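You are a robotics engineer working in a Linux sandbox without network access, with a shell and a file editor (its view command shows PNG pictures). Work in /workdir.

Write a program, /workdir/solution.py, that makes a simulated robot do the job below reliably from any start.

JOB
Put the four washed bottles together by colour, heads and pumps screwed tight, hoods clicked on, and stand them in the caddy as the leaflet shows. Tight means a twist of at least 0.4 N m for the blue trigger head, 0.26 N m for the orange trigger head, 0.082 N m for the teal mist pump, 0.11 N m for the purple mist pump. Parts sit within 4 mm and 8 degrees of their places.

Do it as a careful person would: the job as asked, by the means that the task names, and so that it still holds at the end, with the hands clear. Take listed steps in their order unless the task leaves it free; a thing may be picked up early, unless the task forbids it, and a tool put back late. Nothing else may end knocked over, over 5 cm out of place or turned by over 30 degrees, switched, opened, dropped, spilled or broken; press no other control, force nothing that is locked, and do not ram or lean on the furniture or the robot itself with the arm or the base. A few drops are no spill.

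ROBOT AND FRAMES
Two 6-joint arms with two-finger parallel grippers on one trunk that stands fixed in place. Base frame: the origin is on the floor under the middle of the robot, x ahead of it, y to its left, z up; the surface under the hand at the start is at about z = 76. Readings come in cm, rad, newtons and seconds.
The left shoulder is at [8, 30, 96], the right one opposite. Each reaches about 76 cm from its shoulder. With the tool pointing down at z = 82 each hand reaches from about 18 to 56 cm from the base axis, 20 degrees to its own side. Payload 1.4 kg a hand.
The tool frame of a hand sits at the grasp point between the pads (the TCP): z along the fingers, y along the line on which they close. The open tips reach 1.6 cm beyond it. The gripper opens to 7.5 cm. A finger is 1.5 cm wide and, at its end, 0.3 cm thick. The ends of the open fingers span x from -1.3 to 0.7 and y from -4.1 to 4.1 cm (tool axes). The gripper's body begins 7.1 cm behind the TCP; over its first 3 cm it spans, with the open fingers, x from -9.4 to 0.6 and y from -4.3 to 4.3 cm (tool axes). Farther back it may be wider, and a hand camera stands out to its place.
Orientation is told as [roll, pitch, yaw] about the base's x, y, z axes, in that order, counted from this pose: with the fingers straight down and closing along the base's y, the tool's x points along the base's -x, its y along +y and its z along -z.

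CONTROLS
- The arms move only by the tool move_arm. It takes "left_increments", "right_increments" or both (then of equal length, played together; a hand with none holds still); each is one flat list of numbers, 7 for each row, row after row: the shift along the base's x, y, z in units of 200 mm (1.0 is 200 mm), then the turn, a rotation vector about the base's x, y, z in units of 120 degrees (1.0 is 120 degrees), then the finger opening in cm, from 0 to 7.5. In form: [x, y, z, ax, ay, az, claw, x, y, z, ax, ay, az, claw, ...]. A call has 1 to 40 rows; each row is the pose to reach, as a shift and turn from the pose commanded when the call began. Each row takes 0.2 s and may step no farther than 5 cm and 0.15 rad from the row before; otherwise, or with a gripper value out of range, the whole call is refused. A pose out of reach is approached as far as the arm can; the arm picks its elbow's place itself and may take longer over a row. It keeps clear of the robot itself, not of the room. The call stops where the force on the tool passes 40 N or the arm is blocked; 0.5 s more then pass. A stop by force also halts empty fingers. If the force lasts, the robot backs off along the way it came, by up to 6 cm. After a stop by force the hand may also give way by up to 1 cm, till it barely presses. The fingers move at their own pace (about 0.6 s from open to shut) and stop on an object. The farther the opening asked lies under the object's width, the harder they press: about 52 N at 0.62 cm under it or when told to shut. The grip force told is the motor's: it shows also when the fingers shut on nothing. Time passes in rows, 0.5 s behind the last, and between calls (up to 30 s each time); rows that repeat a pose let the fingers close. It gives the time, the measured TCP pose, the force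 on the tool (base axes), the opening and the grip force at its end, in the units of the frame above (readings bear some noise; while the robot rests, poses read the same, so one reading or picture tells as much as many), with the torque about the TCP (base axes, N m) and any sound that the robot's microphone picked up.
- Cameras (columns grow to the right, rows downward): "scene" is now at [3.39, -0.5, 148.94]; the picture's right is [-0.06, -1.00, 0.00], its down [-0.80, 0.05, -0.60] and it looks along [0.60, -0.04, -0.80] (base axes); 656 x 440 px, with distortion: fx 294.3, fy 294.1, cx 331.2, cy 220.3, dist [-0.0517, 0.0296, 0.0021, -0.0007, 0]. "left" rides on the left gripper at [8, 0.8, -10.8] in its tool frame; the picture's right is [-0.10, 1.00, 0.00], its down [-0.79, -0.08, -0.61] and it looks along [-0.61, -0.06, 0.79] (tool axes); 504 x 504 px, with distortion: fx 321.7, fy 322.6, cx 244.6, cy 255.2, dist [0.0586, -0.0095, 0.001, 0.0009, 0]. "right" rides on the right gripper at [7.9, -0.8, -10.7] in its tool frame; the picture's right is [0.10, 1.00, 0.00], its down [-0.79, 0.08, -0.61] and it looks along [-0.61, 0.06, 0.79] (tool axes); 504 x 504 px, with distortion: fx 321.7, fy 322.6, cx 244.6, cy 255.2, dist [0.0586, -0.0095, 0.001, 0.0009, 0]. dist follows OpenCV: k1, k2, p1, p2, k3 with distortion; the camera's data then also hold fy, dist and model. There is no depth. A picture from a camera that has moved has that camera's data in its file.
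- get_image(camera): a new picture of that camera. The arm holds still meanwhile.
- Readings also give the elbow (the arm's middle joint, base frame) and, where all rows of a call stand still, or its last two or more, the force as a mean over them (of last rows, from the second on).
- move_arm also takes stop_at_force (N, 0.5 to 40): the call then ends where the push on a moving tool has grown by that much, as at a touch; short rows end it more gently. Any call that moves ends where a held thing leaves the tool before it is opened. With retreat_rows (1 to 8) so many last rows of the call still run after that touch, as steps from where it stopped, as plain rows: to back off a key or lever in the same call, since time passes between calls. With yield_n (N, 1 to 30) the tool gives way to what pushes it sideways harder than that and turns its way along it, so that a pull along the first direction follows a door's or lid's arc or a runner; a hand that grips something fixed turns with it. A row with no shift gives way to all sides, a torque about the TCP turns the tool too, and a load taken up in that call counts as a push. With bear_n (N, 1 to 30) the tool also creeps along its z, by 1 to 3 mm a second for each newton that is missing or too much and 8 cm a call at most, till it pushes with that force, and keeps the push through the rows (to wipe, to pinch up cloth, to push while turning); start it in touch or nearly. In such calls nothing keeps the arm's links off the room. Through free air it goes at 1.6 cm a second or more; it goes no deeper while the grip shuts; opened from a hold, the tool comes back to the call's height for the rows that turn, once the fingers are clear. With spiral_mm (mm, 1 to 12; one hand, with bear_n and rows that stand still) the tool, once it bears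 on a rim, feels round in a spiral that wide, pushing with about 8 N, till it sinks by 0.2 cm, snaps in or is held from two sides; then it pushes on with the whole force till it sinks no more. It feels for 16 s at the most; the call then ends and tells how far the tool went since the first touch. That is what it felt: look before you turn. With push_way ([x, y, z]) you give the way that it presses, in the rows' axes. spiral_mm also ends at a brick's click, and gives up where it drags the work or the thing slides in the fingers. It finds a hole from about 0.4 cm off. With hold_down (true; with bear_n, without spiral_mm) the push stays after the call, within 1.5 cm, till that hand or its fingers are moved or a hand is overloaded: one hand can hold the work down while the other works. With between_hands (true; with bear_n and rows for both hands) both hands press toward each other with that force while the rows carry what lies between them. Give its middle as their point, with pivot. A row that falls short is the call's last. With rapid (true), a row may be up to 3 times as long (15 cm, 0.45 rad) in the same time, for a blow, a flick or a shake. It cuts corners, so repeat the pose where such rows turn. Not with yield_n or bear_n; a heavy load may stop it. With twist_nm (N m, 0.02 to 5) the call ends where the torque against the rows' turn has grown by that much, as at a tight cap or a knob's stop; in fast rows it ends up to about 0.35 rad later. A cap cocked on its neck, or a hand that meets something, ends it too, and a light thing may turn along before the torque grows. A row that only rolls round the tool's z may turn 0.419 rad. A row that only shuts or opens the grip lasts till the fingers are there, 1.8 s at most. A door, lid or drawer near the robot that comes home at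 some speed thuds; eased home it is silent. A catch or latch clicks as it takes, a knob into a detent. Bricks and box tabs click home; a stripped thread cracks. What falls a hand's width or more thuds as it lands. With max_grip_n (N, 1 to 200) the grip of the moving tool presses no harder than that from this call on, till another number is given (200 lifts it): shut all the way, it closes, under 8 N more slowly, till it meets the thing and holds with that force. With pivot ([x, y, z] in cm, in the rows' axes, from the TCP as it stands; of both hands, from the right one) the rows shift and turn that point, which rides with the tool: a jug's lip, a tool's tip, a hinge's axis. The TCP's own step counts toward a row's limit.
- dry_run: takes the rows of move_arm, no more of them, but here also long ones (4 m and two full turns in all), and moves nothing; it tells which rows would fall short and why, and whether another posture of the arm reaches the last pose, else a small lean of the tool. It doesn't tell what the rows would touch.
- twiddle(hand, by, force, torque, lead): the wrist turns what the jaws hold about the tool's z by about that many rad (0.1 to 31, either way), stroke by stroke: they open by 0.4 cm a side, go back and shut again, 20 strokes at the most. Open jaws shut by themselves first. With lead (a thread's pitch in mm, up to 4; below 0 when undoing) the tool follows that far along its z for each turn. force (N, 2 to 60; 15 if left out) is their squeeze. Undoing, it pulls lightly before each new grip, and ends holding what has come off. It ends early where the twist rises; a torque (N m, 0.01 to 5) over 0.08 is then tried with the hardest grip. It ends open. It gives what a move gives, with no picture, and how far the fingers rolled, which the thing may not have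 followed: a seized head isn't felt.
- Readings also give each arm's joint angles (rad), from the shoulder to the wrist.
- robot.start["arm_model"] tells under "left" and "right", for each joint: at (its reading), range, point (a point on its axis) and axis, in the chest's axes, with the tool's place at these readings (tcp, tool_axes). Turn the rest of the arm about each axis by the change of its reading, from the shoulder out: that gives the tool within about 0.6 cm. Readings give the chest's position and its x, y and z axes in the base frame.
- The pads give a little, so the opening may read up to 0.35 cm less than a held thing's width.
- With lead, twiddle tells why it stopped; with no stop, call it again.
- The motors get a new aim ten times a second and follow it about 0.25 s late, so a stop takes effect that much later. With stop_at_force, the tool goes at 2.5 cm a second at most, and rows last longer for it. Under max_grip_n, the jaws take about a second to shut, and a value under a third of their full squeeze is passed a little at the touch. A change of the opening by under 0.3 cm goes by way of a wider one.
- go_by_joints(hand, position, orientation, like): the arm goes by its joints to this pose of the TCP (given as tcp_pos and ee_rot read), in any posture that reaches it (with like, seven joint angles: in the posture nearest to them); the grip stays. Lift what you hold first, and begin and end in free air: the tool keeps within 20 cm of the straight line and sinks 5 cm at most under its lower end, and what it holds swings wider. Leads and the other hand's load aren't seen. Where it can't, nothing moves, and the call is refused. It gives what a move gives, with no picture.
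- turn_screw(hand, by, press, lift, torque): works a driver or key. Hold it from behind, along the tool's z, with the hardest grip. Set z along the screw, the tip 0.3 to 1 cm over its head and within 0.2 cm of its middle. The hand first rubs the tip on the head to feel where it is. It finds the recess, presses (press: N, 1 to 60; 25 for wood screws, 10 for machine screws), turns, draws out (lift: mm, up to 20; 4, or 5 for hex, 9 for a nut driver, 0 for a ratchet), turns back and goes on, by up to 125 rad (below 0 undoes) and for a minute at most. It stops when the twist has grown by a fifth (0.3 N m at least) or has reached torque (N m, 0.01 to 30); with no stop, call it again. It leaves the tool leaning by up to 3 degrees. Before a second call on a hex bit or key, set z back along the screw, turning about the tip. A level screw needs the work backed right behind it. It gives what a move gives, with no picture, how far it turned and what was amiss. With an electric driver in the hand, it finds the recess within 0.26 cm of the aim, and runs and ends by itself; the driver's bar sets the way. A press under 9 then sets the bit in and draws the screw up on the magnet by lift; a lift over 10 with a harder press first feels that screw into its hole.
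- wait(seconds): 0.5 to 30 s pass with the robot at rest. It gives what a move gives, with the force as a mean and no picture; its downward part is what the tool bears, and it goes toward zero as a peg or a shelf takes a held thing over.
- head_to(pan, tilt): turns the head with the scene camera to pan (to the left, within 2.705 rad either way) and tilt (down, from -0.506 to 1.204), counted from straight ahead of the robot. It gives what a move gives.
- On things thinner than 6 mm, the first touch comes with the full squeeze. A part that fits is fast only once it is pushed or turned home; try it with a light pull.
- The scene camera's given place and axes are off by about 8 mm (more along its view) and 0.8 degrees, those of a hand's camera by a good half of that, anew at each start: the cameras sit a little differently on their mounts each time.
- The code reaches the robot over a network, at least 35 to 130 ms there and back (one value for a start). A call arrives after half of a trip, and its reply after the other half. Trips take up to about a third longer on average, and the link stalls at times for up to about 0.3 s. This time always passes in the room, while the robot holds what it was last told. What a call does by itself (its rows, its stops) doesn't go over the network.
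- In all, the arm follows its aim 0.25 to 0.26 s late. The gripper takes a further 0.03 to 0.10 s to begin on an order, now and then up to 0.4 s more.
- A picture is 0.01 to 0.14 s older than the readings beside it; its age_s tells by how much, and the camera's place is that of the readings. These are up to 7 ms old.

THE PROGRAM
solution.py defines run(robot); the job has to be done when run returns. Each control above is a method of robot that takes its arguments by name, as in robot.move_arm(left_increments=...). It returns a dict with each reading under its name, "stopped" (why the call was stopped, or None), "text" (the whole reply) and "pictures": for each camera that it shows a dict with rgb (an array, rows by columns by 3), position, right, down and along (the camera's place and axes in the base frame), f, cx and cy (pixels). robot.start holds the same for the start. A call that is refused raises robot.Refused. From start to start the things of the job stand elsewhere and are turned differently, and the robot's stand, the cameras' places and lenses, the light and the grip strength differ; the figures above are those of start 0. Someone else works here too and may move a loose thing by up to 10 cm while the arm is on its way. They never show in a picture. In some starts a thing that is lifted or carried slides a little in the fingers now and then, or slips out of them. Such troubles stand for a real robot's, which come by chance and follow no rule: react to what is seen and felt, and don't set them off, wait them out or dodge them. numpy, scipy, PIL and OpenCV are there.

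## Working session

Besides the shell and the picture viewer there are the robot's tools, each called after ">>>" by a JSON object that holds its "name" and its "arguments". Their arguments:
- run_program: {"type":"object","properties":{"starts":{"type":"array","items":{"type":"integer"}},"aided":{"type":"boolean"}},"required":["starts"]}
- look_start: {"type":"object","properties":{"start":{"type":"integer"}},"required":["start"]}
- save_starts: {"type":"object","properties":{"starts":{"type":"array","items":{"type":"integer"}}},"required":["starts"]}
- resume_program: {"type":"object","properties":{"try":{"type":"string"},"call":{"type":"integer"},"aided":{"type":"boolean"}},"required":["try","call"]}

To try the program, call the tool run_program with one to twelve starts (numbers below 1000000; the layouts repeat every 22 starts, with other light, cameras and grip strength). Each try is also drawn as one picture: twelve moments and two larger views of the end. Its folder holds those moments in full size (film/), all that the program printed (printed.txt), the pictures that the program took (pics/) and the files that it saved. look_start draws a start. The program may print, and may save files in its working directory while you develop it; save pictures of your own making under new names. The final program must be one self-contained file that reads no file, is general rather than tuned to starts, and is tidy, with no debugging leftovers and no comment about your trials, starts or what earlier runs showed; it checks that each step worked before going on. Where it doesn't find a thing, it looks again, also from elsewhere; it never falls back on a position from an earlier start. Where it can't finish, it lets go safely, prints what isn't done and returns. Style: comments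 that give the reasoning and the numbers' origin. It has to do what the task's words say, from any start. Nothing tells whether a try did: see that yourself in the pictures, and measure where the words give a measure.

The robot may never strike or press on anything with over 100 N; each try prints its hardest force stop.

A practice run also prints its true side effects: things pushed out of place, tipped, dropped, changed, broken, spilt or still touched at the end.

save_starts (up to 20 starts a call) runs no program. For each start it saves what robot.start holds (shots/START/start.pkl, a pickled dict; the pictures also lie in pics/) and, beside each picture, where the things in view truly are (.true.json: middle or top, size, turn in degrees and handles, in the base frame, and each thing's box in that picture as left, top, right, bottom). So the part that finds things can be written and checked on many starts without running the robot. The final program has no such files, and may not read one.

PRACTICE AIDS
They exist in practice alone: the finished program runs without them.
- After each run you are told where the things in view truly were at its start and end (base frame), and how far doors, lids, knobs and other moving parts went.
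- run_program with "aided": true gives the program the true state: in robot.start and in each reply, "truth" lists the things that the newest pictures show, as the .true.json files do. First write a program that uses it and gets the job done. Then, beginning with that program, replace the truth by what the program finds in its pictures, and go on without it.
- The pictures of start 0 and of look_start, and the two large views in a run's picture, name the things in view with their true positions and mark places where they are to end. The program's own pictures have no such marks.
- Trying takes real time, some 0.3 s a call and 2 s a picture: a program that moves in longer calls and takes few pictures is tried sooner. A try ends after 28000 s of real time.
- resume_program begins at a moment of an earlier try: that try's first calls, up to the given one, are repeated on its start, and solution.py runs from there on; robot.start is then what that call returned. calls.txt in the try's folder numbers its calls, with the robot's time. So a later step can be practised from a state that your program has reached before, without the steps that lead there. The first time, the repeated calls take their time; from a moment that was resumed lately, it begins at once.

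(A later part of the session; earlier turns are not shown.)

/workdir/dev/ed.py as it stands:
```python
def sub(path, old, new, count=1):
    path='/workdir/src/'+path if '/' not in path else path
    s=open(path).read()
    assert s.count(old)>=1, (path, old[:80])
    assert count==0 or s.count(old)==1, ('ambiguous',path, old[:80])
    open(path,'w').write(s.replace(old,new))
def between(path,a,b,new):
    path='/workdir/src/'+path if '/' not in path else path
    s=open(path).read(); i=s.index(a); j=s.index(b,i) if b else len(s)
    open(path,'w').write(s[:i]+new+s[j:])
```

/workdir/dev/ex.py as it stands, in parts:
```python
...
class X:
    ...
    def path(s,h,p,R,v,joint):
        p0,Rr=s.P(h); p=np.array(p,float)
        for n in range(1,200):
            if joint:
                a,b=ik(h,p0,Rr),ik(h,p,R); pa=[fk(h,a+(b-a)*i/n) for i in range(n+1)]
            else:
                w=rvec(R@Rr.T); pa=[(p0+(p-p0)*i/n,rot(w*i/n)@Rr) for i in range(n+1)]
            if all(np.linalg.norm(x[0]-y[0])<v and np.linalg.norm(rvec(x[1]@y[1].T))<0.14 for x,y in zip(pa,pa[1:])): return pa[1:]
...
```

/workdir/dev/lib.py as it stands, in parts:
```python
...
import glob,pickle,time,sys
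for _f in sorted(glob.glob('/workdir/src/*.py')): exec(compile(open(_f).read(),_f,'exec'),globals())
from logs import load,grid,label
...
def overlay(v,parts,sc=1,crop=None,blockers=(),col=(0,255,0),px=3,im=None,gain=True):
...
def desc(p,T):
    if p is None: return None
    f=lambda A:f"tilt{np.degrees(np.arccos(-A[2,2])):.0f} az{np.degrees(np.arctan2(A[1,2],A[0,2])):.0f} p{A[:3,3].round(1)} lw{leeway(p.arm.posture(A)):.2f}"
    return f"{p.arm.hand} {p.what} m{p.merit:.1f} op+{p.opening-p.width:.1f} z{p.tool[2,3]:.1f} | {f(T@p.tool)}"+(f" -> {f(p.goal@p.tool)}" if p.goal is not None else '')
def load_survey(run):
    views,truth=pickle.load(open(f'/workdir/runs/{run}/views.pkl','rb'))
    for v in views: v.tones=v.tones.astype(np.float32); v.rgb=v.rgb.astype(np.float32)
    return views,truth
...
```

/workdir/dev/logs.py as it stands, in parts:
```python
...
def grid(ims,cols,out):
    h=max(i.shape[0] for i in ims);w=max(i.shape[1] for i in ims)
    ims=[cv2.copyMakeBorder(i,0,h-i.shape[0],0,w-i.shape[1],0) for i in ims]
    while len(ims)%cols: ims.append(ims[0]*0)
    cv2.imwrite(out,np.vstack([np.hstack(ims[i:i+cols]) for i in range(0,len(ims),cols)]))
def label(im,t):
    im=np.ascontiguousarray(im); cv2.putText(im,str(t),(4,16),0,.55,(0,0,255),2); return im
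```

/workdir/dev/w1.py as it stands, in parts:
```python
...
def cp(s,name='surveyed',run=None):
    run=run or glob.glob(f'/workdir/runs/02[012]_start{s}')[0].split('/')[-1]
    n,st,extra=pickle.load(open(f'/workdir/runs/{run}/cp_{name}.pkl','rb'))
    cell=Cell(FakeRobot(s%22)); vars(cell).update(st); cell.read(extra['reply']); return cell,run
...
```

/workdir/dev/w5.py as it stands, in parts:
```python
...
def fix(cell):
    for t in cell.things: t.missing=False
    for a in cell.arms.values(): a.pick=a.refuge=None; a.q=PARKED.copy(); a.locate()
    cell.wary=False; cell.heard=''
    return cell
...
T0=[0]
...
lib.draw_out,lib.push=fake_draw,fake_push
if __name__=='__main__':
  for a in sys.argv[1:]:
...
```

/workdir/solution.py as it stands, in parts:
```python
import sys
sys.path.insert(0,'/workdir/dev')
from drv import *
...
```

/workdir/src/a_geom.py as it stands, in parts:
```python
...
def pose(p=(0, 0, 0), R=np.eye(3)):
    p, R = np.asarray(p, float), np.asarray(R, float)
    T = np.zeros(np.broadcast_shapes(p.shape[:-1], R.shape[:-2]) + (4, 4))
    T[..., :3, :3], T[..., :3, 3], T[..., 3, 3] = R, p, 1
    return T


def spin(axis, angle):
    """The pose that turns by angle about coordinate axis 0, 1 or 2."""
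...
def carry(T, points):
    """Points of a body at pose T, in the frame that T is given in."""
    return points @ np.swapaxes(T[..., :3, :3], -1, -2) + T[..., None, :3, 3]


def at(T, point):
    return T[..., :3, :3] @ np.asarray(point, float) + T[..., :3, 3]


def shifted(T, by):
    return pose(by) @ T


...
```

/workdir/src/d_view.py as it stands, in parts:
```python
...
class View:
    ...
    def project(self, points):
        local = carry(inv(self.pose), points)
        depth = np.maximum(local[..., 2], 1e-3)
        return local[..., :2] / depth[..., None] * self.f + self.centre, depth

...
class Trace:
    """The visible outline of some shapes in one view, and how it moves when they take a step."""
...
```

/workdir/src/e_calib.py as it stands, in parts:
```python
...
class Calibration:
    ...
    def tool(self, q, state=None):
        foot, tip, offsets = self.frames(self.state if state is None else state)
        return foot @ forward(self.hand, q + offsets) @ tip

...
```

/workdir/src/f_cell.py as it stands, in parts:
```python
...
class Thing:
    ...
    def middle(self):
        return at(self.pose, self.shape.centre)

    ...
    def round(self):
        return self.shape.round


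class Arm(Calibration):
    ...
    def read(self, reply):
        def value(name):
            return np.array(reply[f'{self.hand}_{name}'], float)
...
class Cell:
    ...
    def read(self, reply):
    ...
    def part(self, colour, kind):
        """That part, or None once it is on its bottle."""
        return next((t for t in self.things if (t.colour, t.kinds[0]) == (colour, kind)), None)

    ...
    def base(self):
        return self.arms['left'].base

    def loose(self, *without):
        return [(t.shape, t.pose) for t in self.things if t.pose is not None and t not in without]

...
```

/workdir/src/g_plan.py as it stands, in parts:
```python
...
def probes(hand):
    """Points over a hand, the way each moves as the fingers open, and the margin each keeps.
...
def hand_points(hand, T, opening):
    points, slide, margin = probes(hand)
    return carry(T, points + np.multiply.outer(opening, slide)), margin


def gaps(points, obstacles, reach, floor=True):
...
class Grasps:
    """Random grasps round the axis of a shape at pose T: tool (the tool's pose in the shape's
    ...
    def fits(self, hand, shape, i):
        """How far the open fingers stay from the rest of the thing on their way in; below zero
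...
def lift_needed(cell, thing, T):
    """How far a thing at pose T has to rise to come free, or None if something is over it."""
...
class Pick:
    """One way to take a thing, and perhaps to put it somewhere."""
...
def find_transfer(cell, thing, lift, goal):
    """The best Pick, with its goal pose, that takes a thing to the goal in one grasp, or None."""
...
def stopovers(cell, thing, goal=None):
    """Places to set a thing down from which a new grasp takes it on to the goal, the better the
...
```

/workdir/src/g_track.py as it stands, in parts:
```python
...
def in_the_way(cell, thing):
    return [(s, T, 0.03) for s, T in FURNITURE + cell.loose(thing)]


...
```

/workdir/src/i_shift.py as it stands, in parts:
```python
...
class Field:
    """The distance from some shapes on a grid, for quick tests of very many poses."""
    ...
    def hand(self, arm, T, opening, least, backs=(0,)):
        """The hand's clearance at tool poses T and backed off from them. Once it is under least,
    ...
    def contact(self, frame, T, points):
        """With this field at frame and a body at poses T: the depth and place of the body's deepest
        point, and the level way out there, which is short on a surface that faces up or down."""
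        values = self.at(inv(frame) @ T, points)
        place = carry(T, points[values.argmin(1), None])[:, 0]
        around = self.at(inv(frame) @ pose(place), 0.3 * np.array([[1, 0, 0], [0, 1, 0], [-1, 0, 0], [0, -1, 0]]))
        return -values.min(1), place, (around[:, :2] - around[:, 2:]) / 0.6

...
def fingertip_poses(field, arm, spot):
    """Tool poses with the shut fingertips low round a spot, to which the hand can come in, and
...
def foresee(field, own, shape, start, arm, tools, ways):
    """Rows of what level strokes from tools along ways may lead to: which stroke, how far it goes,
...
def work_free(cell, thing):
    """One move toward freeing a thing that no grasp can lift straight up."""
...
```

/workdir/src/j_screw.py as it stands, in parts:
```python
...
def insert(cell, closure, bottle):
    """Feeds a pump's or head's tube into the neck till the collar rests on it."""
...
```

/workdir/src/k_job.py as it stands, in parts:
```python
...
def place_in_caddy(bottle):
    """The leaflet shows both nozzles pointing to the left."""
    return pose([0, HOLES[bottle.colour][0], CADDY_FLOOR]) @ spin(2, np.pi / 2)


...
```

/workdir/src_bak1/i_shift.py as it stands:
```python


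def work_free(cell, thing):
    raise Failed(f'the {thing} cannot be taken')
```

```bash
cd /workdir; python - <<'E'
import sys; sys.path.insert(0,'/workdir/dev')
from ed import *
sub('a_geom.py',"    return T[..., :3, :3] @ np.asarray(point, float) + T[..., :3, 3]","    return (T[..., :3, :3] @ np.asarray(point, float)[..., None])[..., 0] + T[..., :3, 3]")
sub('i_shift.py',"carry(T, points[values.argmin(1), None])[:, 0]","at(T, points[values.argmin(1)])")
E
cd dev; (time python w5.py 0 2 3 10 2>&1 | tail -30) > /tmp/o1 2>&1 & (time python w5.py 1 6 8 2>&1 | tail -30) > /tmp/o2 2>&1; wait; cat /tmp/o1 /tmp/o2; python top.py 0 3 1 8
```

```text
0 orange head [ 11.7 -33.7  78.5] [ 0.4  -0.91  0.03]
   PUSH right tip [ 15.  -36.4  78.5] z [ 0.45  0.23 -0.86] stroke [-2.6  0.5] -> [ 11.  -32.9  78.5] turn-1 13s
   PUSH right tip [ 14.1 -36.   78.7] z [ 0.48  0.4  -0.78] stroke [-1.6  0.8] -> [ 10.6 -32.5  78.5] turn8 12s
   PUSH right tip [ 12.9 -35.5  79. ] z [ 0.47  0.54 -0.7 ] stroke [-0.2  1.8] -> [ 10.3 -31.4  78.5] turn17 11s
   FAILED neither a grasp nor a push frees the orange head 11s
2 teal body [19.   7.6 77.9] [ 1.   -0.07 -0.01]
   PUSH left tip [13.3  6.3 78.5] z [ 0.57  0.04 -0.82] stroke [5.5 5.9] -> [22.7  9.2 77.9] turn-34 11s
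   free
2 blue head [ 10.  -11.1  78.1] [ 0.18  0.97 -0.18]
   DRAW right collar m5.5 op+0.9 z0.2 | tilt11 az-15 p[  9.5 -13.3  78.9] lw0.50 way [[0.2, 1.9, 1.3, 10]] 3s
2 orange head [ 11.8 -28.8  77.8] [ 0.92  0.23 -0.33]
   FAILED neither a grasp nor a push frees the orange head 21s
3 orange head [ 11.5 -32.9  78.3] [ 0.55 -0.84 -0.01]
   FAILED neither a grasp nor a push frees the orange head 7s
10 blue head [  9.6 -13.4  78.2] [ 0.26  0.94 -0.2 ]
   DRAW right collar m5.1 op+1.4 z0.4 | tilt25 az-24 p[  8.8 -15.2  79.3] lw0.48 way [[0.8, 1.8, 1.5, 17]] 2s
10 orange head [ 11.6 -37.7  79. ] [ 0.41 -0.9   0.17]
   DRAW right nozzle m4.3 op+1.4 z4.7 | tilt44 az14 p[  8.  -41.5  79.9] lw0.72 way [[-1.2, -0.4, 4.1, 20]] 2s

real	1m35.688s
user	1m31.740s
sys	0m3.336s
1 blue head [  6.7 -20.2  78.2] [ 0.98  0.04 -0.2 ]
   FAILED neither a grasp nor a push frees the blue head 13s
1 orange head [  5.  -39.4  87. ] [-0.01  0.37  0.93]
   DRAW right collar m6.1 op+2.2 z-0.3 | tilt18 az-83 p[  5.  -40.4  84.3] lw0.31 way [[-0.5, -1.0, 2.4, 0]] 5s
6 blue head [ -1.1 -24.3  78.3] [-0.95 -0.16 -0.27]
   FAILED neither a grasp nor a push frees the blue head 15s
6 orange head [  2.7 -28.3  78.2] [ 0.1   0.97 -0.2 ]
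   DRAW right tube m4.6 op+2.2 z-1.7 | tilt33 az31 p[  2.  -32.3  79.6] lw0.76 way [[-2.4, -1.1, 5.9, 35], [-6.5, -3.1, 7.5, 52]] 3s
8 blue head [ -1.9 -23.9  78.1] [-0.97  0.12 -0.22]
   FAILED neither a grasp nor a push frees the blue head 18s

real	0m55.058s
user	0m52.499s
sys	0m1.757s
```

View /workdir/v/a.png

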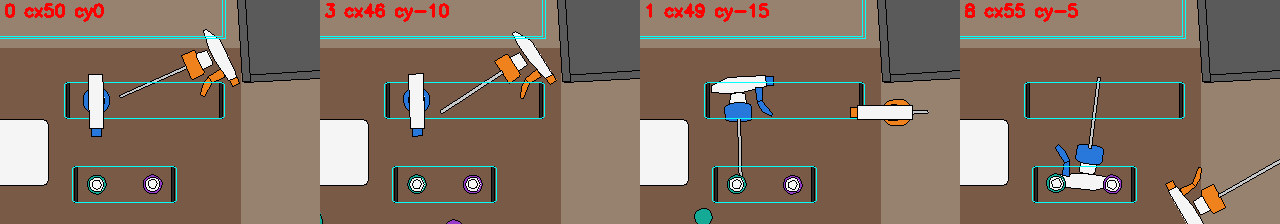

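```bash
cd /workdir/dev; python - <<'E'
s=open('w5.py').read()
s=s[:s.index("if __name__")]+'''def finish(cell,c):
    b=cell.part(c,'body')
    for t in [t for t in cell.things if t.colour==c and t is not b]: b.kinds+=t.kinds; cell.things.remove(t)
    b.tight=True; b.pose=place_in_caddy(b)
def upto(s,colour):
    cell=fix(cp(int(s))[0])
    for c in CLOSURE:
        if c[0]==colour[0]: return cell
        finish(cell,c)
def free(cell,t,s):
    for k in range(7):
        T0[0]=time.time()
        lift=lift_needed(cell,t,t.pose)
        if lift and find_transfer(cell,t,lift,stopovers(cell,t)):
            if k: print('   free')
            break
        if not k: print(s,t,t.middle.round(1),t.pose[:3,2],flush=True)
        try: work_free(cell,t)
        except Done: break
        except Failed as e: print('   FAILED',e,f'{time.time()-T0[0]:.0f}s'); break
if __name__=='__main__':
  for a in sys.argv[1:]:
    s,*cs=a.split(':')
    for c in CLOSURE:
        if cs and c[0] not in cs[0]: continue
        cell=upto(s,c)
        for t in cell.things:
            if t.colour==c and not t.standing: free(cell,t,s)
'''
open('w5.py','w').write(s)
E
(time python w5.py 0:o 2:o 3:o 16:o 5:b 2>&1 | tail -30) > /tmp/o1 2>&1 & (time python w5.py 1:b 6:b 8:b 12:pb 7:b 2>&1 | tail -30) > /tmp/o2 2>&1; wait; cat /tmp/o1 /tmp/o2
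```

```text
0 orange head [ 11.7 -33.7  78.5] [ 0.4  -0.91  0.03]
   PUSH right tip [  7.5 -38.   77.3] z [ 0.28  0.34 -0.9 ] stroke [1.3 1.3] -> [ 11.8 -33.6  78.5] turn1 10s
   PUSH right tip [ 13.6 -37.1  78.4] z [ 0.53  0.52 -0.67] stroke [0.3 2.7] -> [ 11.4 -32.1  78.5] turn18 11s
   FAILED neither a grasp nor a push frees the orange head 9s
2 orange head [ 11.8 -28.8  77.8] [ 0.92  0.23 -0.33]
   FAILED neither a grasp nor a push frees the orange head 23s
3 orange head [ 11.5 -32.9  78.3] [ 0.55 -0.84 -0.01]
   FAILED neither a grasp nor a push frees the orange head 12s
16 orange head [ 11.2 -37.6  78.8] [ 0.16 -0.97  0.17]
   PUSH right tip [  6.4 -39.9  78.8] z [ 0.3  -0.03 -0.95] stroke [ 5.5 -3.1] -> [ 12.9 -37.5  78.8] turn53 8s
   DRAW right nozzle m4.9 op+2.2 z4.7 | tilt17 az27 p[ 12.5 -42.3  79.9] lw0.36 way [[1.8, 1.7, 9.4, 20], [5.0, -0.7, 11.8, 20], [4.9, -3.0, 11.6, 32]] 4s
5 blue head [  0.6 -20.6  78.2] [-0.58  0.79 -0.21]
   PUSH right tip [ -3.9 -22.7  77.7] z [ 0.81 -0.04 -0.59] stroke [1.2 2.4] -> [  0.7 -20.7  78.2] turn1 15s
   PUSH right tip [ -3.3 -20.7  77.8] z [ 0.85 -0.03 -0.52] stroke [0.8 0.5] -> [  0.8 -20.7  78.2] turn1 16s
   FAILED neither a grasp nor a push frees the blue head 14s

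real	2m3.712s
user	1m59.574s
sys	0m3.108s
1 blue head [  6.7 -20.2  78.2] [ 0.98  0.04 -0.2 ]
   FAILED neither a grasp nor a push frees the blue head 11s
6 blue head [ -1.1 -24.3  78.3] [-0.95 -0.16 -0.27]
   PUSH right tip [ -5.  -21.5  77.8] z [ 0.74 -0.05 -0.68] stroke [0.8 0.4] -> [ -1.  -24.3  78.3] turn-3 20s
   FAILED neither a grasp nor a push frees the blue head 18s
8 blue head [ -1.9 -23.9  78.1] [-0.97  0.12 -0.22]
   FAILED neither a grasp nor a push frees the blue head 18s
12 purple body [18.8 12.6 77.7] [ 1.   -0.03  0.  ]
   DRAW left body m3.3 op+0.6 z0.3 | tilt36 az-19 p[14.7 12.8 78.3] lw0.09 way [[-0.8, 2.0, 1.7, 0]] 4s
12 blue head [ -1.4 -24.7  78.2] [-0.97 -0.12 -0.22]
   FAILED neither a grasp nor a push frees the blue head 31s
7 blue head [  4.5 -25.7  78.1] [ 0.13 -0.97 -0.22]
   DRAW right tube m1.8 op+0.6 z-8.5 | tilt9 az-92 p[  3.1 -15.2  81.5] lw0.43 way [[-3.6, -0.8, 5.7, 33], [-3.3, 2.3, 6.6, 79]] 5s

real	1m46.189s
user	1m42.656s
sys	0m2.246s
```

```bash
cd /workdir/dev; cat > w6.py <<'E'
from w5 import *
import top
s,c=sys.argv[1].split(':')
cell=upto(s,c); t=[t for t in cell.things if t.colour[0]==c and not t.standing][0]
x,y,_=t.middle; t0=time.time()
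field = Field(FIXTURES + cell.loose(t), (x - 32, y - 32, BENCH_TOP - 0.5), (x + 32, y + 32, 102), True); print('field',time.time()-t0)
shape=t.shape; own=Field([(shape,HOME)],shape.low-2,shape.high+2,False)
print('lowest',carry(t.pose,shape.corners)[:,2].min())
for arm in cell.arms.values():
    t0=time.time(); tools,merits=fingertip_poses(field,arm,t.middle); print(arm.hand,'pool',len(tools),time.time()-t0)
    if not len(tools): continue
    start=t.pose
    near = own.hand(arm, inv(start) @ tools, 0, 0.35, WAY_IN)
    i = np.flatnonzero((near > 0.35) & (own.at(inv(start) @ tools, FINGERTIP * UP[None])[:, 0] < 1.7))
    print('near',len(i))
    if not len(i): continue
    i=i[RNG.integers(len(i),size=1500)]
    ways = at(spin(2, RNG.uniform(0, 2 * np.pi, len(i))), [1, 0, 0])
    meets = own.at(inv(start) @ shifted(tools[i], 1.5 * ways), FINGERTIP * UP[None])[:, 0] < 0.6
    i, ways = i[meets], ways[meets]; print('meets',len(i)); t0=time.time()
    R=foresee(field,own,shape,start,arm,tools[i],ways); print('res',len(R),time.time()-t0, np.unique([round(r[1],1) for r in R],return_counts=True))
    mv=[norm(carry(r[3],shape.corners)-carry(start,shape.corners),axis=1).max() for r in R]
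    for j in np.argsort(mv)[::-1][:40:4]:
        k,far,g,T=R[j]; d=T@inv(start); print(at(tools[i[k]],[0,0,1.4]),ways[k,:2],round(far,1),round(float(g),2),at(T,shape.centre)-t.middle,round(np.degrees(np.arctan2(d[1,0],d[0,0]))))
E
python w6.py 8:b; python w6.py 3:o; cat top.py
```

```text
field 0.8720083236694336
lowest 76.7075458017245
left pool 4899 4.035388231277466
near 24
meets 340
res 296 0.04818892478942871 (array([0.9, 1.8, 2.7]), array([234,  57,   5]))
[ -5.52 -21.58  78.1 ] [ 0.88 -0.48] 1.8 0.32 [ 0.61 -0.31  0.  ] -7
[ -5.52 -21.58  78.1 ] [ 0.78 -0.63] 1.8 0.45 [ 0.63 -0.52  0.  ] -2
[ -5.46 -22.24  77.67] [ 0.71 -0.7 ] 0.9 0.59 [ 0.35 -0.24  0.  ] 1
[ -5.52 -21.58  78.1 ] [ 0.98 -0.19] 0.9 0.77 [ 0.07 -0.04  0.  ] -1
[ -5.46 -22.24  77.67] [ 0.42 -0.91] 0.9 0.7 [ 0.11 -0.08  0.  ] 1
[ -5.52 -21.58  78.1 ] [ 0.85 -0.53] 0.9 0.95 [ 0.05 -0.04  0.  ] 0
[ -5.92 -24.13  78.18] [ 0.98 -0.22] 0.9 0.46 [0. 0. 0.] 0
[ -5.78 -21.06  78.77] [ 0.7  -0.72] 0.9 1.05 [0. 0. 0.] 0
[ -4.34 -23.67  79.12] [0.13 0.99] 0.9 0.65 [0. 0. 0.] 0
[ -5.78 -21.06  78.77] [ 0.83 -0.56] 0.9 0.84 [0. 0. 0.] 0
right pool 11321 5.825942516326904
near 126
meets 459
res 815 0.08219003677368164 (array([0.9, 1.8, 2.7, 3.6, 4.5, 5.4, 6.3, 7.2, 8.1]), array([401, 209,  82,  52,  31,  16,   9,   8,   7]))
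[ -5.18 -19.51  77.87] [ 0.95 -0.3 ] 2.7 0.32 [ 0.78 -0.63  0.  ] -15
[ -4.76 -26.08  77.23] [ 0.97 -0.23] 1.8 0.5 [0.93 0.14 0.  ] 13
[ -5.67 -22.64  77.3 ] [ 0.75 -0.66] 2.7 0.49 [ 1.15 -0.39  0.  ] 13
[ -5.18 -19.51  77.87] [ 0.41 -0.91] 4.5 0.77 [ 1.28 -0.89  0.  ] 7
[ -5.18 -19.51  77.87] [ 0.44 -0.9 ] 4.5 0.65 [ 1.32 -0.91  0.  ] 4
[ -4.87 -19.14  78.01] [ 0.75 -0.66] 1.8 0.68 [ 0.52 -0.59  0.  ] -6
[ -5.18 -22.35  77.38] [ 0.3  -0.95] 5.4 0.34 [ 0.52 -0.21  0.  ] 9
[ -5.18 -22.35  77.38] [ 0.3  -0.95] 3.6 0.5 [ 0.45 -0.2   0.  ] 8
[ -5.67 -22.64  77.3 ] [0.94 0.34] 1.8 0.5 [0.63 0.01 0.  ] -7
[ -5.18 -19.51  77.87] [ 0.44 -0.9 ] 3.6 1.1 [ 0.95 -0.71  0.  ] 2
field 0.7550806999206543
lowest 76.69675836032884
left pool 0 0.22852182388305664
right pool 8226 4.951708078384399
near 39
meets 373
res 367 0.07423067092895508 (array([0.9, 1.8, 2.7, 3.6, 4.5, 5.4, 6.3, 7.2, 8.1]), array([192,  78,  37,  24,  14,   6,   6,   5,   5]))
[ 14.38 -35.99  78.71] [-0.17  0.99] 1.8 0.39 [-0.32  0.54  0.  ] 8
[ 14.38 -35.99  78.71] [-0.03  1.  ] 1.8 0.52 [-0.22  0.37  0.  ] 6
[  7.15 -36.79  77.25] [1.   0.06] 1.8 0.3 [0.17 0.02 0.  ] 6
[  7.15 -36.79  77.25] [0.99 0.15] 1.8 0.3 [ 0.1  -0.04  0.  ] 4
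[ 13.06 -36.45  78.63] [-0.35  0.94] 0.9 0.42 [-0.09  0.29  0.  ] 1
[ 10.89 -36.4   78.99] [0.95 0.33] 3.6 0.65 [0.01 0.02 0.  ] 1
[ 13.06 -36.45  78.63] [-0.99  0.11] 0.9 0.94 [-0.02  0.05  0.  ] 0
[ 10.94 -38.1   78.39] [-0.91  0.41] 0.9 0.3 [0. 0. 0.] 0
[  7.02 -36.82  78.18] [0.98 0.21] 0.9 0.32 [0. 0. 0.] 0
[ 10.89 -36.4   78.99] [0.19 0.98] 0.9 0.32 [0. 0. 0.] 0
from w1 import *
COL={'blue':(220,120,40),'orange':(30,130,240),'teal':(150,170,20),'purple':(200,60,150),'white':(245,245,245),'tube':(200,200,200),'leg':(40,40,40),'dark':(60,60,60),'':(90,90,90)}
def topview(shapes,xs=(-21,24),ys=(-50,-6),sc=8,outline=()):
    W,H=int((ys[1]-ys[0])*sc),int((xs[1]-xs[0])*sc); im=np.full((H,W,3),(110,130,150),np.uint8)
    px=lambda p:np.c_[(ys[1]-p[:,1])*sc,(xs[1]-p[:,0])*sc].round().astype(np.int32)
    cv2.fillConvexPoly(im,cv2.convexHull(px(MAT.corners)),(70,90,120))
    sol=[(carry(T,s.corners),s.paint) for sh,T in shapes for s in sh.solids]
    for c,p in sorted(sol,key=lambda a:a[0][:,2].mean()):
        h=cv2.convexHull(px(c))
        if p=='grey' or c[:,2].max()>100: cv2.polylines(im,[h],True,(255,255,0),1)
        else: cv2.fillConvexPoly(im,h,COL.get(p,(150,150,150))); cv2.polylines(im,[h],True,(0,0,0),1)
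    for sh,T in outline:
        for s in sh.solids: cv2.polylines(im,[cv2.convexHull(px(carry(T,s.corners)))],True,(0,255,0),1)
    return im
if __name__=='__main__':
    ims=[]
    for s in map(int,sys.argv[1:]):
        cell,run=cp(s); ims.append(label(topview(FURNITURE+[(TRAY,TRAY_POSE)]+cell.loose(),(-9,19),(-48,-8),8),f'{s} cx{-cell.base[0,3]:.0f} cy{-cell.base[1,3]:.0f}'))
    grid(ims,4,'/workdir/v/a.png')
```

```bash
cd /workdir/dev; cat > w7.py <<'E'
from w5 import *
ims=[]
for a in sys.argv[1:]:
    s,c=a.split(':'); cell,run=cp(int(s)); t=[t for t in cell.things if t.colour[0]==c and not t.standing][0]
    views,_=load_survey(run)
    vs=sorted(views,key=lambda v:-Trace(v,[(t.shape,t.pose)],t.middle,in_the_way(cell,t),3).uv.shape[0])[:2]
    for v in vs:
        uv,d=v.project(t.middle[None]); w=float(v.f/d[0]*22); sc=420/w
        ims.append(label(overlay(v,[(t.shape,t.pose)],sc,(uv[0,0]-w/2,uv[0,1]-w/2,w,w),px=8),a))
grid(ims,4,'/workdir/v/a.png')
E
python w7.py 0:o 3:o 2:o 8:b
```

```text
(no output)
```

View /workdir/v/a.png

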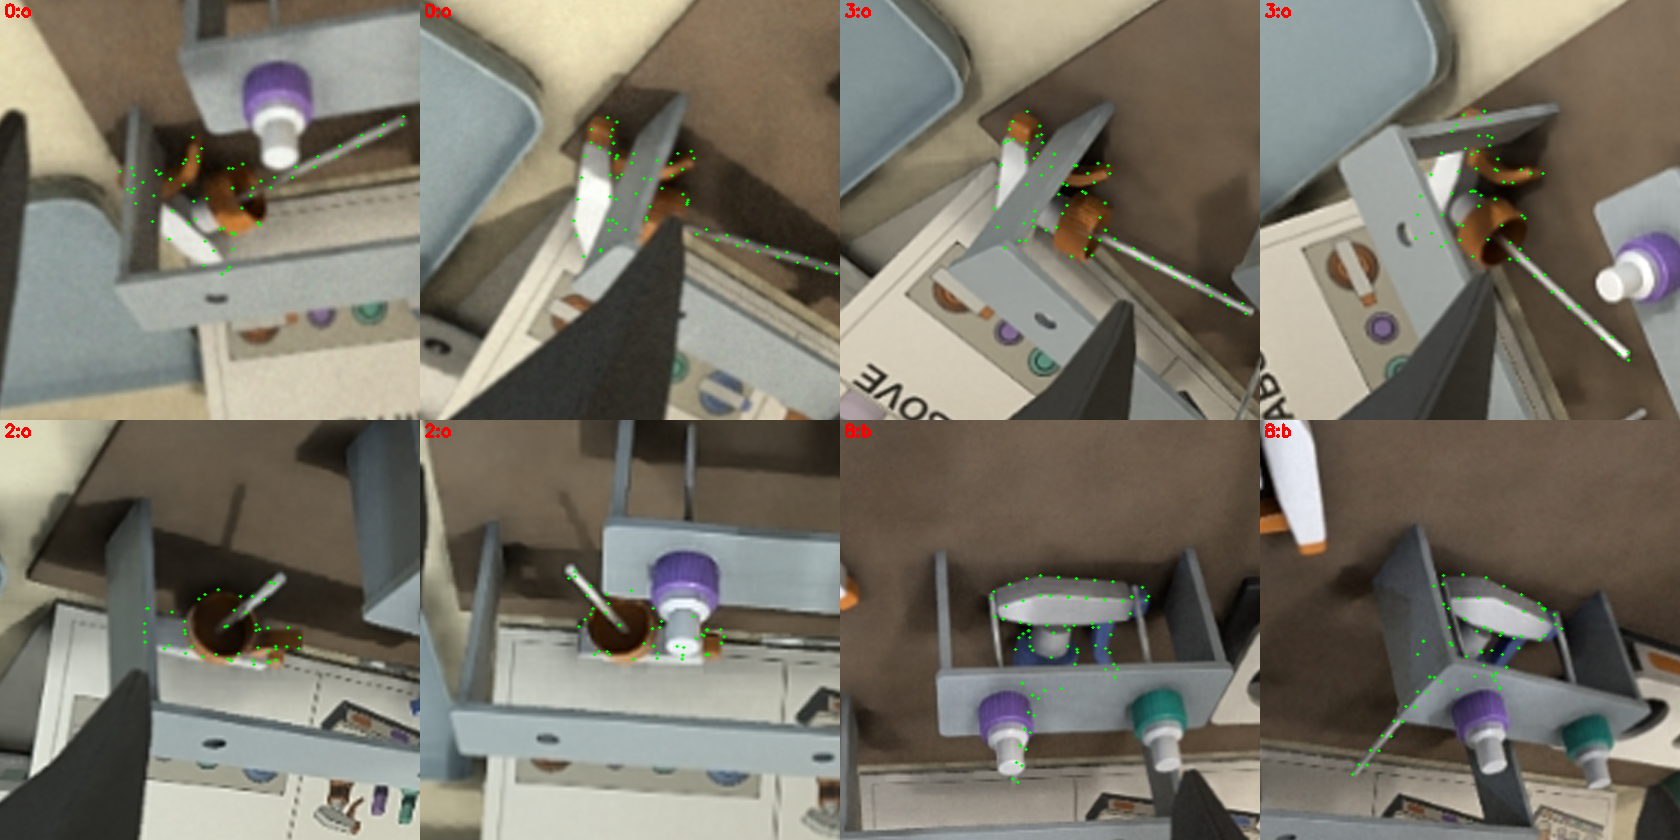

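```bash
cd /workdir/dev; cat > w8.py <<'E'
from w5 import *
for a in sys.argv[1:]:
    s,c=a.split(':'); cell=upto(s,c); t=[t for t in cell.things if t.colour[0]==c and not t.standing][0]
    x,y,_=t.middle; obs=FIXTURES + cell.loose(t)
    field = Field(obs, (x - 32, y - 32, BENCH_TOP - 0.5), (x + 32, y + 32, 102), True); arm=cell.arms['right']
    print(a,t.middle,t.pose[:3,2],'cx',-cell.base[0,3].round(1))
    for h in ('nozzle','tube','collar','shroud'):
        g=Grasps(t.shape,t.pose,200000,handles=[h]); n=len(g.tool)
        if not n: continue
        gap=field.arm(arm,t.pose@g.tool,g.opening,-.5,WAY_IN); i=np.argsort(-gap)[:300]; i=i[gap[i]>-.5]
        if not len(i): print('  ',h,n,'none'); continue
        fit=g.fits('right',t.shape,i); sc=np.minimum(gap[i],fit)
        for j in np.argsort(-sc)[:2]:
            k=i[j]; T=t.pose@g.tool[k]; pts,m=hand_points('right',T,g.opening[k]); d=gaps(pts,obs,2)-m; w=d.argmin()
            print('  ',h,n,f'gap{gap[k]:.2f} fit{fit[j]:.2f} n>.15:{(sc>.15).sum()}',desc(Pick(arm,g,k,0,g.merit[k]),t.pose),'tight at tool',probes('right')[0][w].round(1),'kit',pts[w].round(1),f'{d[w]:.2f}')
E
python w8.py 0:o 3:o 2:o 16:o > /tmp/o1 & python w8.py 1:b 5:b 6:b 8:b 12:b > /tmp/o2; wait; cat /tmp/o1 /tmp/o2
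```

```text
0:o [ 11.7  -33.67  78.47] [ 0.4  -0.91  0.03] cx 49.6
   nozzle 8287 none
   tube 122088 gap-0.44 fit0.29 n>.15:0 right tube m0.1 op+0.6 z-2.4 | tilt3 az29 p[  9.7 -29.1  79.2] lw0.14 tight at tool [ 0.8  1.  -7. ] kit [  8.2 -30.7  86.1] -0.33
   tube 122088 gap-0.44 fit0.29 n>.15:0 right tube m0.5 op+0.6 z-1.6 | tilt3 az-25 p[ 10.  -29.8  79.2] lw0.14 tight at tool [-9.4  0.3 -7.7] kit [  5.6 -21.2  86.5] -0.57
   collar 111634 gap-0.46 fit-0.37 n>.15:0 right collar m2.4 op+1.4 z1.3 | tilt37 az27 p[ 10.8 -32.6  79. ] lw0.62 tight at tool [ 0.3 -0.2 -8.2] kit [  4.4 -35.4  84. ] -0.59
   collar 111634 gap-0.46 fit-0.32 n>.15:0 right collar m2.0 op+1.4 z1.4 | tilt29 az56 p[ 10.9 -32.7  79.2] lw0.09 tight at tool [ 0.9 -1.7 -7.2] kit [  7.1 -35.6  85. ] -0.63
   shroud 161187 none
3:o [ 11.45 -32.87  78.33] [ 0.55 -0.84 -0.01] cx 45.6
   nozzle 71782 gap-0.47 fit0.13 n>.15:0 right nozzle m1.1 op+0.9 z4.7 | tilt22 az35 p[  8.8 -37.1  78.4] lw0.48 tight at tool [-0.3  2.4 -8.5] kit [  4.6 -36.   86.4] -0.53
   nozzle 71782 gap-0.47 fit0.29 n>.15:0 right nozzle m0.9 op+1.4 z4.7 | tilt44 az34 p[  8.6 -37.2  78.3] lw0.70 tight at tool [-5.1  3.5 -6.3] kit [  6.1 -34.8  86.4] -0.56
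   tube 124347 gap-0.39 fit0.70 n>.15:0 right tube m-0.2 op+1.4 z-8.0 | tilt3 az-163 p[  5.7 -24.   79.2] lw0.42 tight at tool [ 0.9 -1.7 -7.2] kit [  4.2 -24.1  86.5] -0.32
   tube 124347 gap-0.41 fit1.08 n>.15:0 right tube m0.2 op+2.2 z-5.5 | tilt3 az-106 p[  7.  -26.1  79.1] lw0.39 tight at tool [ 0.9 -1.7 -7.2] kit [  5.2 -25.9  86.4] -0.59
   collar 108826 gap-0.44 fit-0.15 n>.15:0 right collar m2.1 op+2.2 z0.4 | tilt5 az26 p[ 10.2 -31.1  79.3] lw0.16 tight at tool [ 0.9 -1.7 -7.2] kit [  7.8 -31.6  86.3] -0.54
   collar 108826 gap-0.44 fit0.16 n>.15:0 right collar m2.3 op+0.9 z0.9 | tilt7 az-62 p[ 10.5 -31.5  79.1] lw0.17 tight at tool [ 0.9 -1.7 -7.2] kit [  8.2 -30.9  86.2] -0.44
   shroud 183224 none
2:o [ 11.83 -28.75  77.77] [ 0.92  0.23 -0.33] cx 44.4
   nozzle 82155 none
   tube 148263 gap1.07 fit1.08 n>.15:300 right tube m0.0 op+2.2 z-7.9 | tilt71 az14 p[  2.3 -31.2  81.2] lw0.31 tight at tool [ 0.8  0.2 -5.1] kit [ -2.1 -31.5  84.2] 1.17
   tube 148263 gap1.02 fit1.01 n>.15:300 right tube m-0.6 op+2.2 z-8.9 | tilt61 az33 p[  1.2 -31.3  81.5] lw0.53 tight at tool [ 0.8  1.3 -3.6] kit [ -1.6 -31.   85. ] 0.97
   collar 109723 gap-0.37 fit-0.09 n>.15:0 right collar m2.2 op+2.2 z-0.3 | tilt5 az-37 p[  9.3 -29.4  79.2] lw0.28 tight at tool [ 0.9 -1.7 -7.2] kit [  8.4 -30.9  86.4] -0.61
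   collar 109723 gap-0.42 fit-0.04 n>.15:0 right collar m2.3 op+1.4 z0.5 | tilt7 az34 p[ 10.2 -29.2  79.1] lw0.26 tight at tool [ 0.9 -0.3 -7.7] kit [  8.6 -30.2  86.7] -0.41
   shroud 148423 none
16:o [ 11.23 -37.57  78.82] [ 0.16 -0.97  0.17] cx 44.7
   nozzle 132691 gap0.19 fit0.21 n>.15:1 right nozzle m1.6 op+0.6 z4.7 | tilt56 az2 p[  6.5 -40.3  79.6] lw0.76 tight at tool [-6.   2.1 -5.1] kit [  5.1 -36.3  86.8] 0.10
   nozzle 132691 gap0.10 fit0.21 n>.15:1 right nozzle m1.7 op+0.6 z4.7 | tilt58 az3 p[  6.6 -40.4  79.5] lw0.74 tight at tool [ 10.2   0.4 -11.2] kit [ -8.2 -42.8  76.8] 0.10
   tube 71259 gap-0.44 fit0.14 n>.15:0 right tube m1.0 op+1.4 z-1.0 | tilt4 az-158 p[ 10.7 -34.   78.8] lw0.38 tight at tool [-8.9  1.8 -7.8] kit [  7.2 -25.4  86.6] -0.47
   tube 71259 gap-0.44 fit0.68 n>.15:0 right tube m0.7 op+1.4 z-2.4 | tilt6 az172 p[ 10.5 -32.7  78.6] lw0.31 tight at tool [-6.7  4.4 -7.1] kit [  6.  -26.8  86.3] -0.49
   collar 116796 gap0.13 fit-0.03 n>.15:0 right collar m2.1 op+0.6 z1.4 | tilt6 az69 p[ 11.  -36.3  79.4] lw0.31 tight at tool [ 0.7 -0.2  1.4] kit [  8.8 -35.9  78. ] 0.13
   collar 116796 gap0.02 fit-0.03 n>.15:0 right collar m2.2 op+0.6 z1.4 | tilt8 az66 p[ 10.9 -36.3  79.5] lw0.33 tight at tool [ 0.7 -0.2  1.4] kit [  8.8 -35.8  78. ] 0.07
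   shroud 192892 none
1:b [  6.72 -20.18  78.23] [ 0.98  0.04 -0.2 ] cx 49.1
   nozzle 85127 none
   tube 140658 gap-0.10 fit0.67 n>.15:0 right tube m0.1 op+1.4 z-6.6 | tilt8 az-0 p[ -2.2 -20.5  80.3] lw0.73 tight at tool [-0.9  0.1 -3.6] kit [ -1.8 -19.5  83.9] -0.13
   tube 140658 gap-0.10 fit0.42 n>.15:0 right tube m0.1 op+0.9 z-6.7 | tilt7 az-4 p[ -2.3 -20.5  80.2] lw0.72 tight at tool [-7.4  2.4 -5.9] kit [  4.2 -17.1  86.8] -0.10
   collar 117655 gap-0.18 fit-0.05 n>.15:0 right collar m2.4 op+2.2 z-0.2 | tilt36 az1 p[  4.  -20.3  78.9] lw0.94 tight at tool [  4.7  -0.5 -10.3] kit [ -5.9 -21.1  84.5] -0.56
   collar 117655 gap-0.19 fit-0.14 n>.15:0 right collar m2.5 op+2.2 z-0.1 | tilt38 az0 p[  4.1 -20.3  78.9] lw0.96 tight at tool [  4.7  -0.5 -10.3] kit [ -5.9 -21.1  84. ] -0.70
   shroud 178264 none
5:b [  0.63 -20.65  78.22] [-0.58  0.79 -0.21] cx 48.6
   nozzle 97749 gap-0.28 fit0.12 n>.15:0 right nozzle m2.0 op+0.6 z4.7 | tilt23 az7 p[  2.4 -16.6  78.6] lw0.77 tight at tool [-4.5 -2.  -5.1] kit [  5.3 -16.3  85.4] -0.36
   nozzle 97749 gap-0.28 fit0.14 n>.15:0 right nozzle m1.9 op+0.6 z4.7 | tilt23 az6 p[  2.4 -16.6  78.6] lw0.77 tight at tool [-4.5 -2.  -5.1] kit [  5.3 -16.3  85.3] -0.33
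   tube 140431 gap-0.38 fit0.00 n>.15:0 right tube m1.2 op+0.6 z-1.5 | tilt32 az-49 p[  3.1 -24.   78.7] lw0.78 tight at tool [-3.4  2.4 -6.6] kit [  4.7 -22.   86.2] -0.43
   tube 140431 gap-0.38 fit0.23 n>.15:0 right tube m1.0 op+0.6 z-2.1 | tilt38 az-54 p[  3.4 -24.4  78.9] lw0.78 tight at tool [-3.4  2.4 -6.6] kit [  4.9 -21.6  86.3] -0.47
   collar 114274 gap-0.38 fit0.27 n>.15:0 right collar m2.5 op+0.9 z0.8 | tilt22 az-54 p[  1.6 -22.   79.1] lw0.70 tight at tool [ 0.8 -2.4 -5.9] kit [ -3.8 -22.2  84.3] -0.45
   collar 114274 gap-0.38 fit-0.05 n>.15:0 right collar m2.2 op+0.9 z1.1 | tilt7 az-110 p[  1.5 -21.7  79.3] lw0.08 tight at tool [-5.2  0.5 -5.1] kit [ -3.5 -18.3  84.2] -0.48
   shroud 175891 none
6:b [ -1.13 -24.32  78.29] [-0.95 -0.16 -0.27] cx 49.5
   nozzle 53195 gap-0.38 fit0.23 n>.15:0 right nozzle m1.0 op+0.9 z4.7 | tilt36 az-58 p[ -4.1 -20.1  78.6] lw0.54 tight at tool [-0.7  0.7 -6.3] kit [ -5.4 -17.5  84.3] -0.51
   nozzle 53195 gap-0.38 fit0.26 n>.15:0 right nozzle m1.0 op+1.4 z4.7 | tilt19 az-28 p[ -4.1 -20.1  78.6] lw0.70 tight at tool [-0.7  0.2 -5.3] kit [ -4.3 -19.8  84.2] -0.48
   tube 149246 gap-0.09 fit0.42 n>.15:0 right tube m0.6 op+0.9 z-2.5 | tilt37 az5 p[  3.6 -23.5  80.2] lw0.92 tight at tool [-4.6 -0.1 -4.3] kit [  4.8 -23.9  86.4] -0.41
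   tube 149246 gap-0.09 fit0.43 n>.15:0 right tube m0.3 op+0.9 z-1.9 | tilt34 az6 p[  2.9 -23.6  80.3] lw0.90 tight at tool [-4.6 -0.1 -4.3] kit [  4.4 -24.   86.4] -0.36
   collar 119743 gap-0.38 fit0.06 n>.15:0 right collar m2.2 op+0.6 z2.0 | tilt20 az9 p[ -0.7 -24.2  79. ] lw0.82 tight at tool [ 0.8  2.4 -5.9] kit [ -4.1 -20.4  84.3] -0.45
   collar 119743 gap-0.38 fit0.29 n>.15:0 right collar m2.3 op+0.6 z1.0 | tilt17 az7 p[  0.1 -24.1  79.5] lw0.76 tight at tool [ 0.3  2.  -5.1] kit [ -2.2 -20.5  84.2] -0.47
   shroud 167243 none
8:b [ -1.93 -23.92  78.14] [-0.97  0.12 -0.22] cx 54.7
   nozzle 55266 gap-0.38 fit0.17 n>.15:0 right nozzle m1.7 op+0.6 z4.7 | tilt13 az-16 p[ -3.7 -19.6  78.5] lw0.76 tight at tool [-2.2 -1.3 -5.1] kit [ -2.5 -17.4  83.8] -0.40
   nozzle 55266 gap-0.38 fit0.22 n>.15:0 right nozzle m1.3 op+0.6 z4.7 | tilt13 az-3 p[ -3.6 -19.4  78.5] lw0.78 tight at tool [-1.8  0.4 -5.1] kit [ -5.7 -17.4  83.2] -0.42
   tube 143203 gap-0.09 fit0.67 n>.15:0 right tube m0.1 op+1.4 z-3.9 | tilt41 az-7 p[  4.2 -24.7  80.2] lw0.82 tight at tool [-4.6 -0.1 -4.3] kit [  4.6 -25.8  86.5] -0.34
   tube 143203 gap-0.09 fit0.28 n>.15:0 right tube m0.1 op+0.6 z-3.7 | tilt39 az-6 p[  4.  -24.7  80.2] lw0.80 tight at tool [-4.6 -0.1 -4.3] kit [  4.8 -25.5  86.4] -0.38
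   collar 112544 gap-0.28 fit-0.19 n>.15:0 right collar m2.5 op+2.2 z0.8 | tilt18 az-9 p[ -0.2 -24.1  78.9] lw0.63 tight at tool [ 0.8  2.4 -5.9] kit [ -2.2 -18.6  84.2] -0.52
   collar 112544 gap-0.38 fit0.10 n>.15:0 right collar m2.0 op+0.9 z1.4 | tilt24 az-8 p[ -1.  -24.   79.2] lw0.76 tight at tool [ 0.8  2.4 -5.9] kit [ -3.6 -19.1  84.3] -0.49
   shroud 174934 none
12:b [ -1.43 -24.71  78.18] [-0.97 -0.12 -0.22] cx 54.2
   nozzle 55034 gap-0.38 fit0.11 n>.15:0 right nozzle m1.2 op+1.4 z4.7 | tilt17 az-34 p[ -4.2 -20.6  78.6] lw0.26 tight at tool [-1.1  1.1 -5.1] kit [ -3.1 -20.6  84.2] -0.48
   nozzle 55034 gap-0.38 fit0.19 n>.15:0 right nozzle m1.5 op+0.6 z4.7 | tilt14 az-19 p[ -4.2 -20.7  78.5] lw0.74 tight at tool [ 0.8 -2.1 -5.1] kit [ -2.4 -20.8  84.2] -0.45
   tube 143749 gap-0.09 fit0.67 n>.15:0 right tube m0.2 op+1.4 z-3.6 | tilt44 az6 p[  4.4 -24.   80.2] lw0.85 tight at tool [  4.7  -0.5 -10.3] kit [ -6.  -25.6  84.3] -0.78
   tube 143749 gap-0.09 fit1.07 n>.15:0 right tube m0.0 op+2.2 z-3.1 | tilt40 az5 p[  3.9 -24.   80.2] lw0.81 tight at tool [-4.6  0.1 -4.3] kit [  4.4 -22.4  86.4] -0.37
   collar 114534 gap-0.24 fit0.29 n>.15:0 right collar m2.5 op+0.6 z0.6 | tilt23 az7 p[  0.3 -24.5  79.2] lw0.69 tight at tool [ 0.8  2.4 -5.9] kit [ -3.2 -20.5  84.3] -0.47
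   collar 114534 gap-0.24 fit-0.06 n>.15:0 right collar m2.4 op+2.2 z0.5 | tilt17 az7 p[  0.5 -24.5  78.9] lw0.58 tight at tool [ 0.8  2.4 -5.9] kit [ -2.6 -19.7  84.3] -0.43
   shroud 174724 none
```

```bash
cd /workdir; ls runs; ls runs/023_start13 | head -30; ls runs/023_start13/film runs/023_start13/pics | head -40; ls v | head -50
```

```text
003_start2
004_start0
005_start0
006_start13
006_start14
006_start3
007_start3
008_start3
009_start12
009_start13
009_start15
009_start2
009_start20
009_start7
010_start15
011_start11
012_start11
013_start15
014_start15
015_start15
016_start15
017_start15
018_start0
018_start1
018_start14
018_start2
018_start4
018_start9
019_start1
019_start14
019_start2
019_start20
019_start4
019_start9
020_start0
020_start1
020_start2
020_start3
020_start4
020_start5
020_start6
021_start10
021_start12
021_start13
021_start14
021_start7
021_start8
021_start9
022_start11
022_start16
022_start17
022_start18
022_start19
022_start20
022_start21
023_start13
023_start15
023_start20
calls.txt
cp_s1.pkl
cp_s10.pkl
cp_s11.pkl
cp_s12.pkl
cp_s13.pkl
cp_s14.pkl
cp_s15.pkl
cp_s16.pkl
cp_s17.pkl
cp_s18.pkl
cp_s19.pkl
cp_s2.pkl
cp_s20.pkl
cp_s21.pkl
cp_s22.pkl
cp_s23.pkl
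cp_s24.pkl
cp_s25.pkl
cp_s26.pkl
cp_s27.pkl
cp_s28.pkl
cp_s29.pkl
cp_s3.pkl
cp_s30.pkl
cp_s31.pkl
cp_s32.pkl
cp_s4.pkl
cp_s5.pkl
cp_s6.pkl
runs/023_start13/film:
00_0s.png
01_32s.png
02_66s.png
03_107s.png
04_159s.png
05_202s.png
06_284s.png
07_357s.png
08_502s.png
09_693s.png
10_769s.png
11_878s.png

runs/023_start13/pics:
000_left.json
000_left.png
000_right.json
000_right.png
000_scene.json
000_scene.png
006_scene.json
006_scene.png
007_left.json
007_left.png
008_right.json
008_right.png
009_scene.json
009_scene.png
011_left.json
011_left.png
014_left.json
014_left.png
019_right.json
019_right.png
022_right.json
022_right.png
027_right.json
027_right.png
030_right.json
a.png
b.png
m0.png
m1.png
m2.png
m3.png
```

```bash
cd /workdir/dev; cat > build.py <<'E'
# builds /workdir/final.py (self-contained) from src
import glob,re,ast
s=''.join(open(f).read() for f in sorted(glob.glob('/workdir/src/*.py')))
lines=s.split('\n'); drop=set()
for node in ast.walk(ast.parse(s)):
    if isinstance(node,ast.Expr) and isinstance(node.value,ast.Call) and getattr(node.value.func,'attr','')=='note':
        drop|=set(range(node.lineno-1,node.end_lineno))
out='\n'.join(l for i,l in enumerate(lines) if i not in drop and not l.endswith('# DEV'))
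out=re.sub(r'\n\n\n(    def )',r'\n\n\1',out)
compile(out,'final','exec'); open('/workdir/final.py','w').write(out); print(len(out.split('\n')),'lines')
E
python build.py; python -m pyflakes ../final.py 2>&1 | head; cat > undefined.py <<'E'
import ast,builtins,symtable
s=open('/workdir/final.py').read(); top=symtable.symtable(s,'f','exec'); G={x.get_name() for x in top.get_symbols() if x.is_assigned() or x.is_imported() or x.is_namespace()}|set(dir(builtins)); used=set()
def walk(t):
    for x in t.get_symbols():
        if x.is_referenced() and (x.is_global() or t is top):
            used.add(x.get_name())
            if x.get_name() not in G: print('undefined',x.get_name(),'in',t.get_name())
        if t is not top and t.get_type()=='function' and x.is_local() and not x.is_referenced() and x.get_name() not in('_','self','.0') and not any(x.get_name() in c.get_identifiers() for c in t.get_children()): print('unused local',x.get_name(),t.get_name())
    for c in t.get_children(): walk(c)
walk(top); print('unused globals',G-used-set(dir(builtins)))
print('long lines',sum(len(l)>125 for l in s.split('\n')))
E
python undefined.py; python - <<'E'
from w5 import *
for s in range(22):
    if s==15: continue
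    cell=cp(s)[0]; print(s,-cell.base[:2,3].round(0),[f'{t.colour[0]}{t.kinds[0][:2]}{t.middle[:2].round()}' for t in cell.things if t.middle[1]<-31 and t.middle[0]<9 and t.middle[2]<88])
E
```

```text
2815 lines
python3.13: No module named pyflakes
unused local centre lathe
unused local sides lathe
unused local half_width slab
unused local zs plate
unused local grow entry
unused local spacing skin
unused local side finger
unused local T fingers
unused local opening fingers
unused local z model
unused local hidden model
unused local parts trace
unused local without loose
unused local stops follow
unused local base find_kit
unused local side probes
unused local elbow limb_clearance
unused local handles __init__
unused local opening room
unused local width room
unused local name genexpr
unused local count first_guesses
unused local spent find_push
unused local merits find_push
unused local what work
unused globals {'finger', 'run'}
long lines 8
0 [50.  0.] []
1 [ 49. -15.] ['ohe[  5. -39.]']
2 [44. -5.] []
3 [ 46. -10.] []
4 [49. -6.] []
5 [49. -5.] []
6 [49. -9.] []
7 [ 49. -10.] ['ohe[  2. -40.]']
8 [55. -5.] ['ohe[ -7. -38.]']
9 [ 44. -15.] ['ohe[  5. -41.]']
10 [50. -4.] []
11 [54.  0.] ['ohe[ -4. -36.]']
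12 [54.  4.] ['pho[ -8. -32.]', 'ohe[ -0. -37.]']
13 [50.  1.] ['ohe[  5. -50.]']
14 [50. -5.] ['pho[ -9. -35.]', 'ohe[ -0. -32.]']
16 [45.  0.] []
17 [44. -5.] []
18 [44. -5.] ['ohe[ -4. -35.]']
19 [ 55. -10.] []
20 [55.  1.] ['ohe[-16. -41.]']
21 [49. -5.] ['ohe[  0. -35.]']
```

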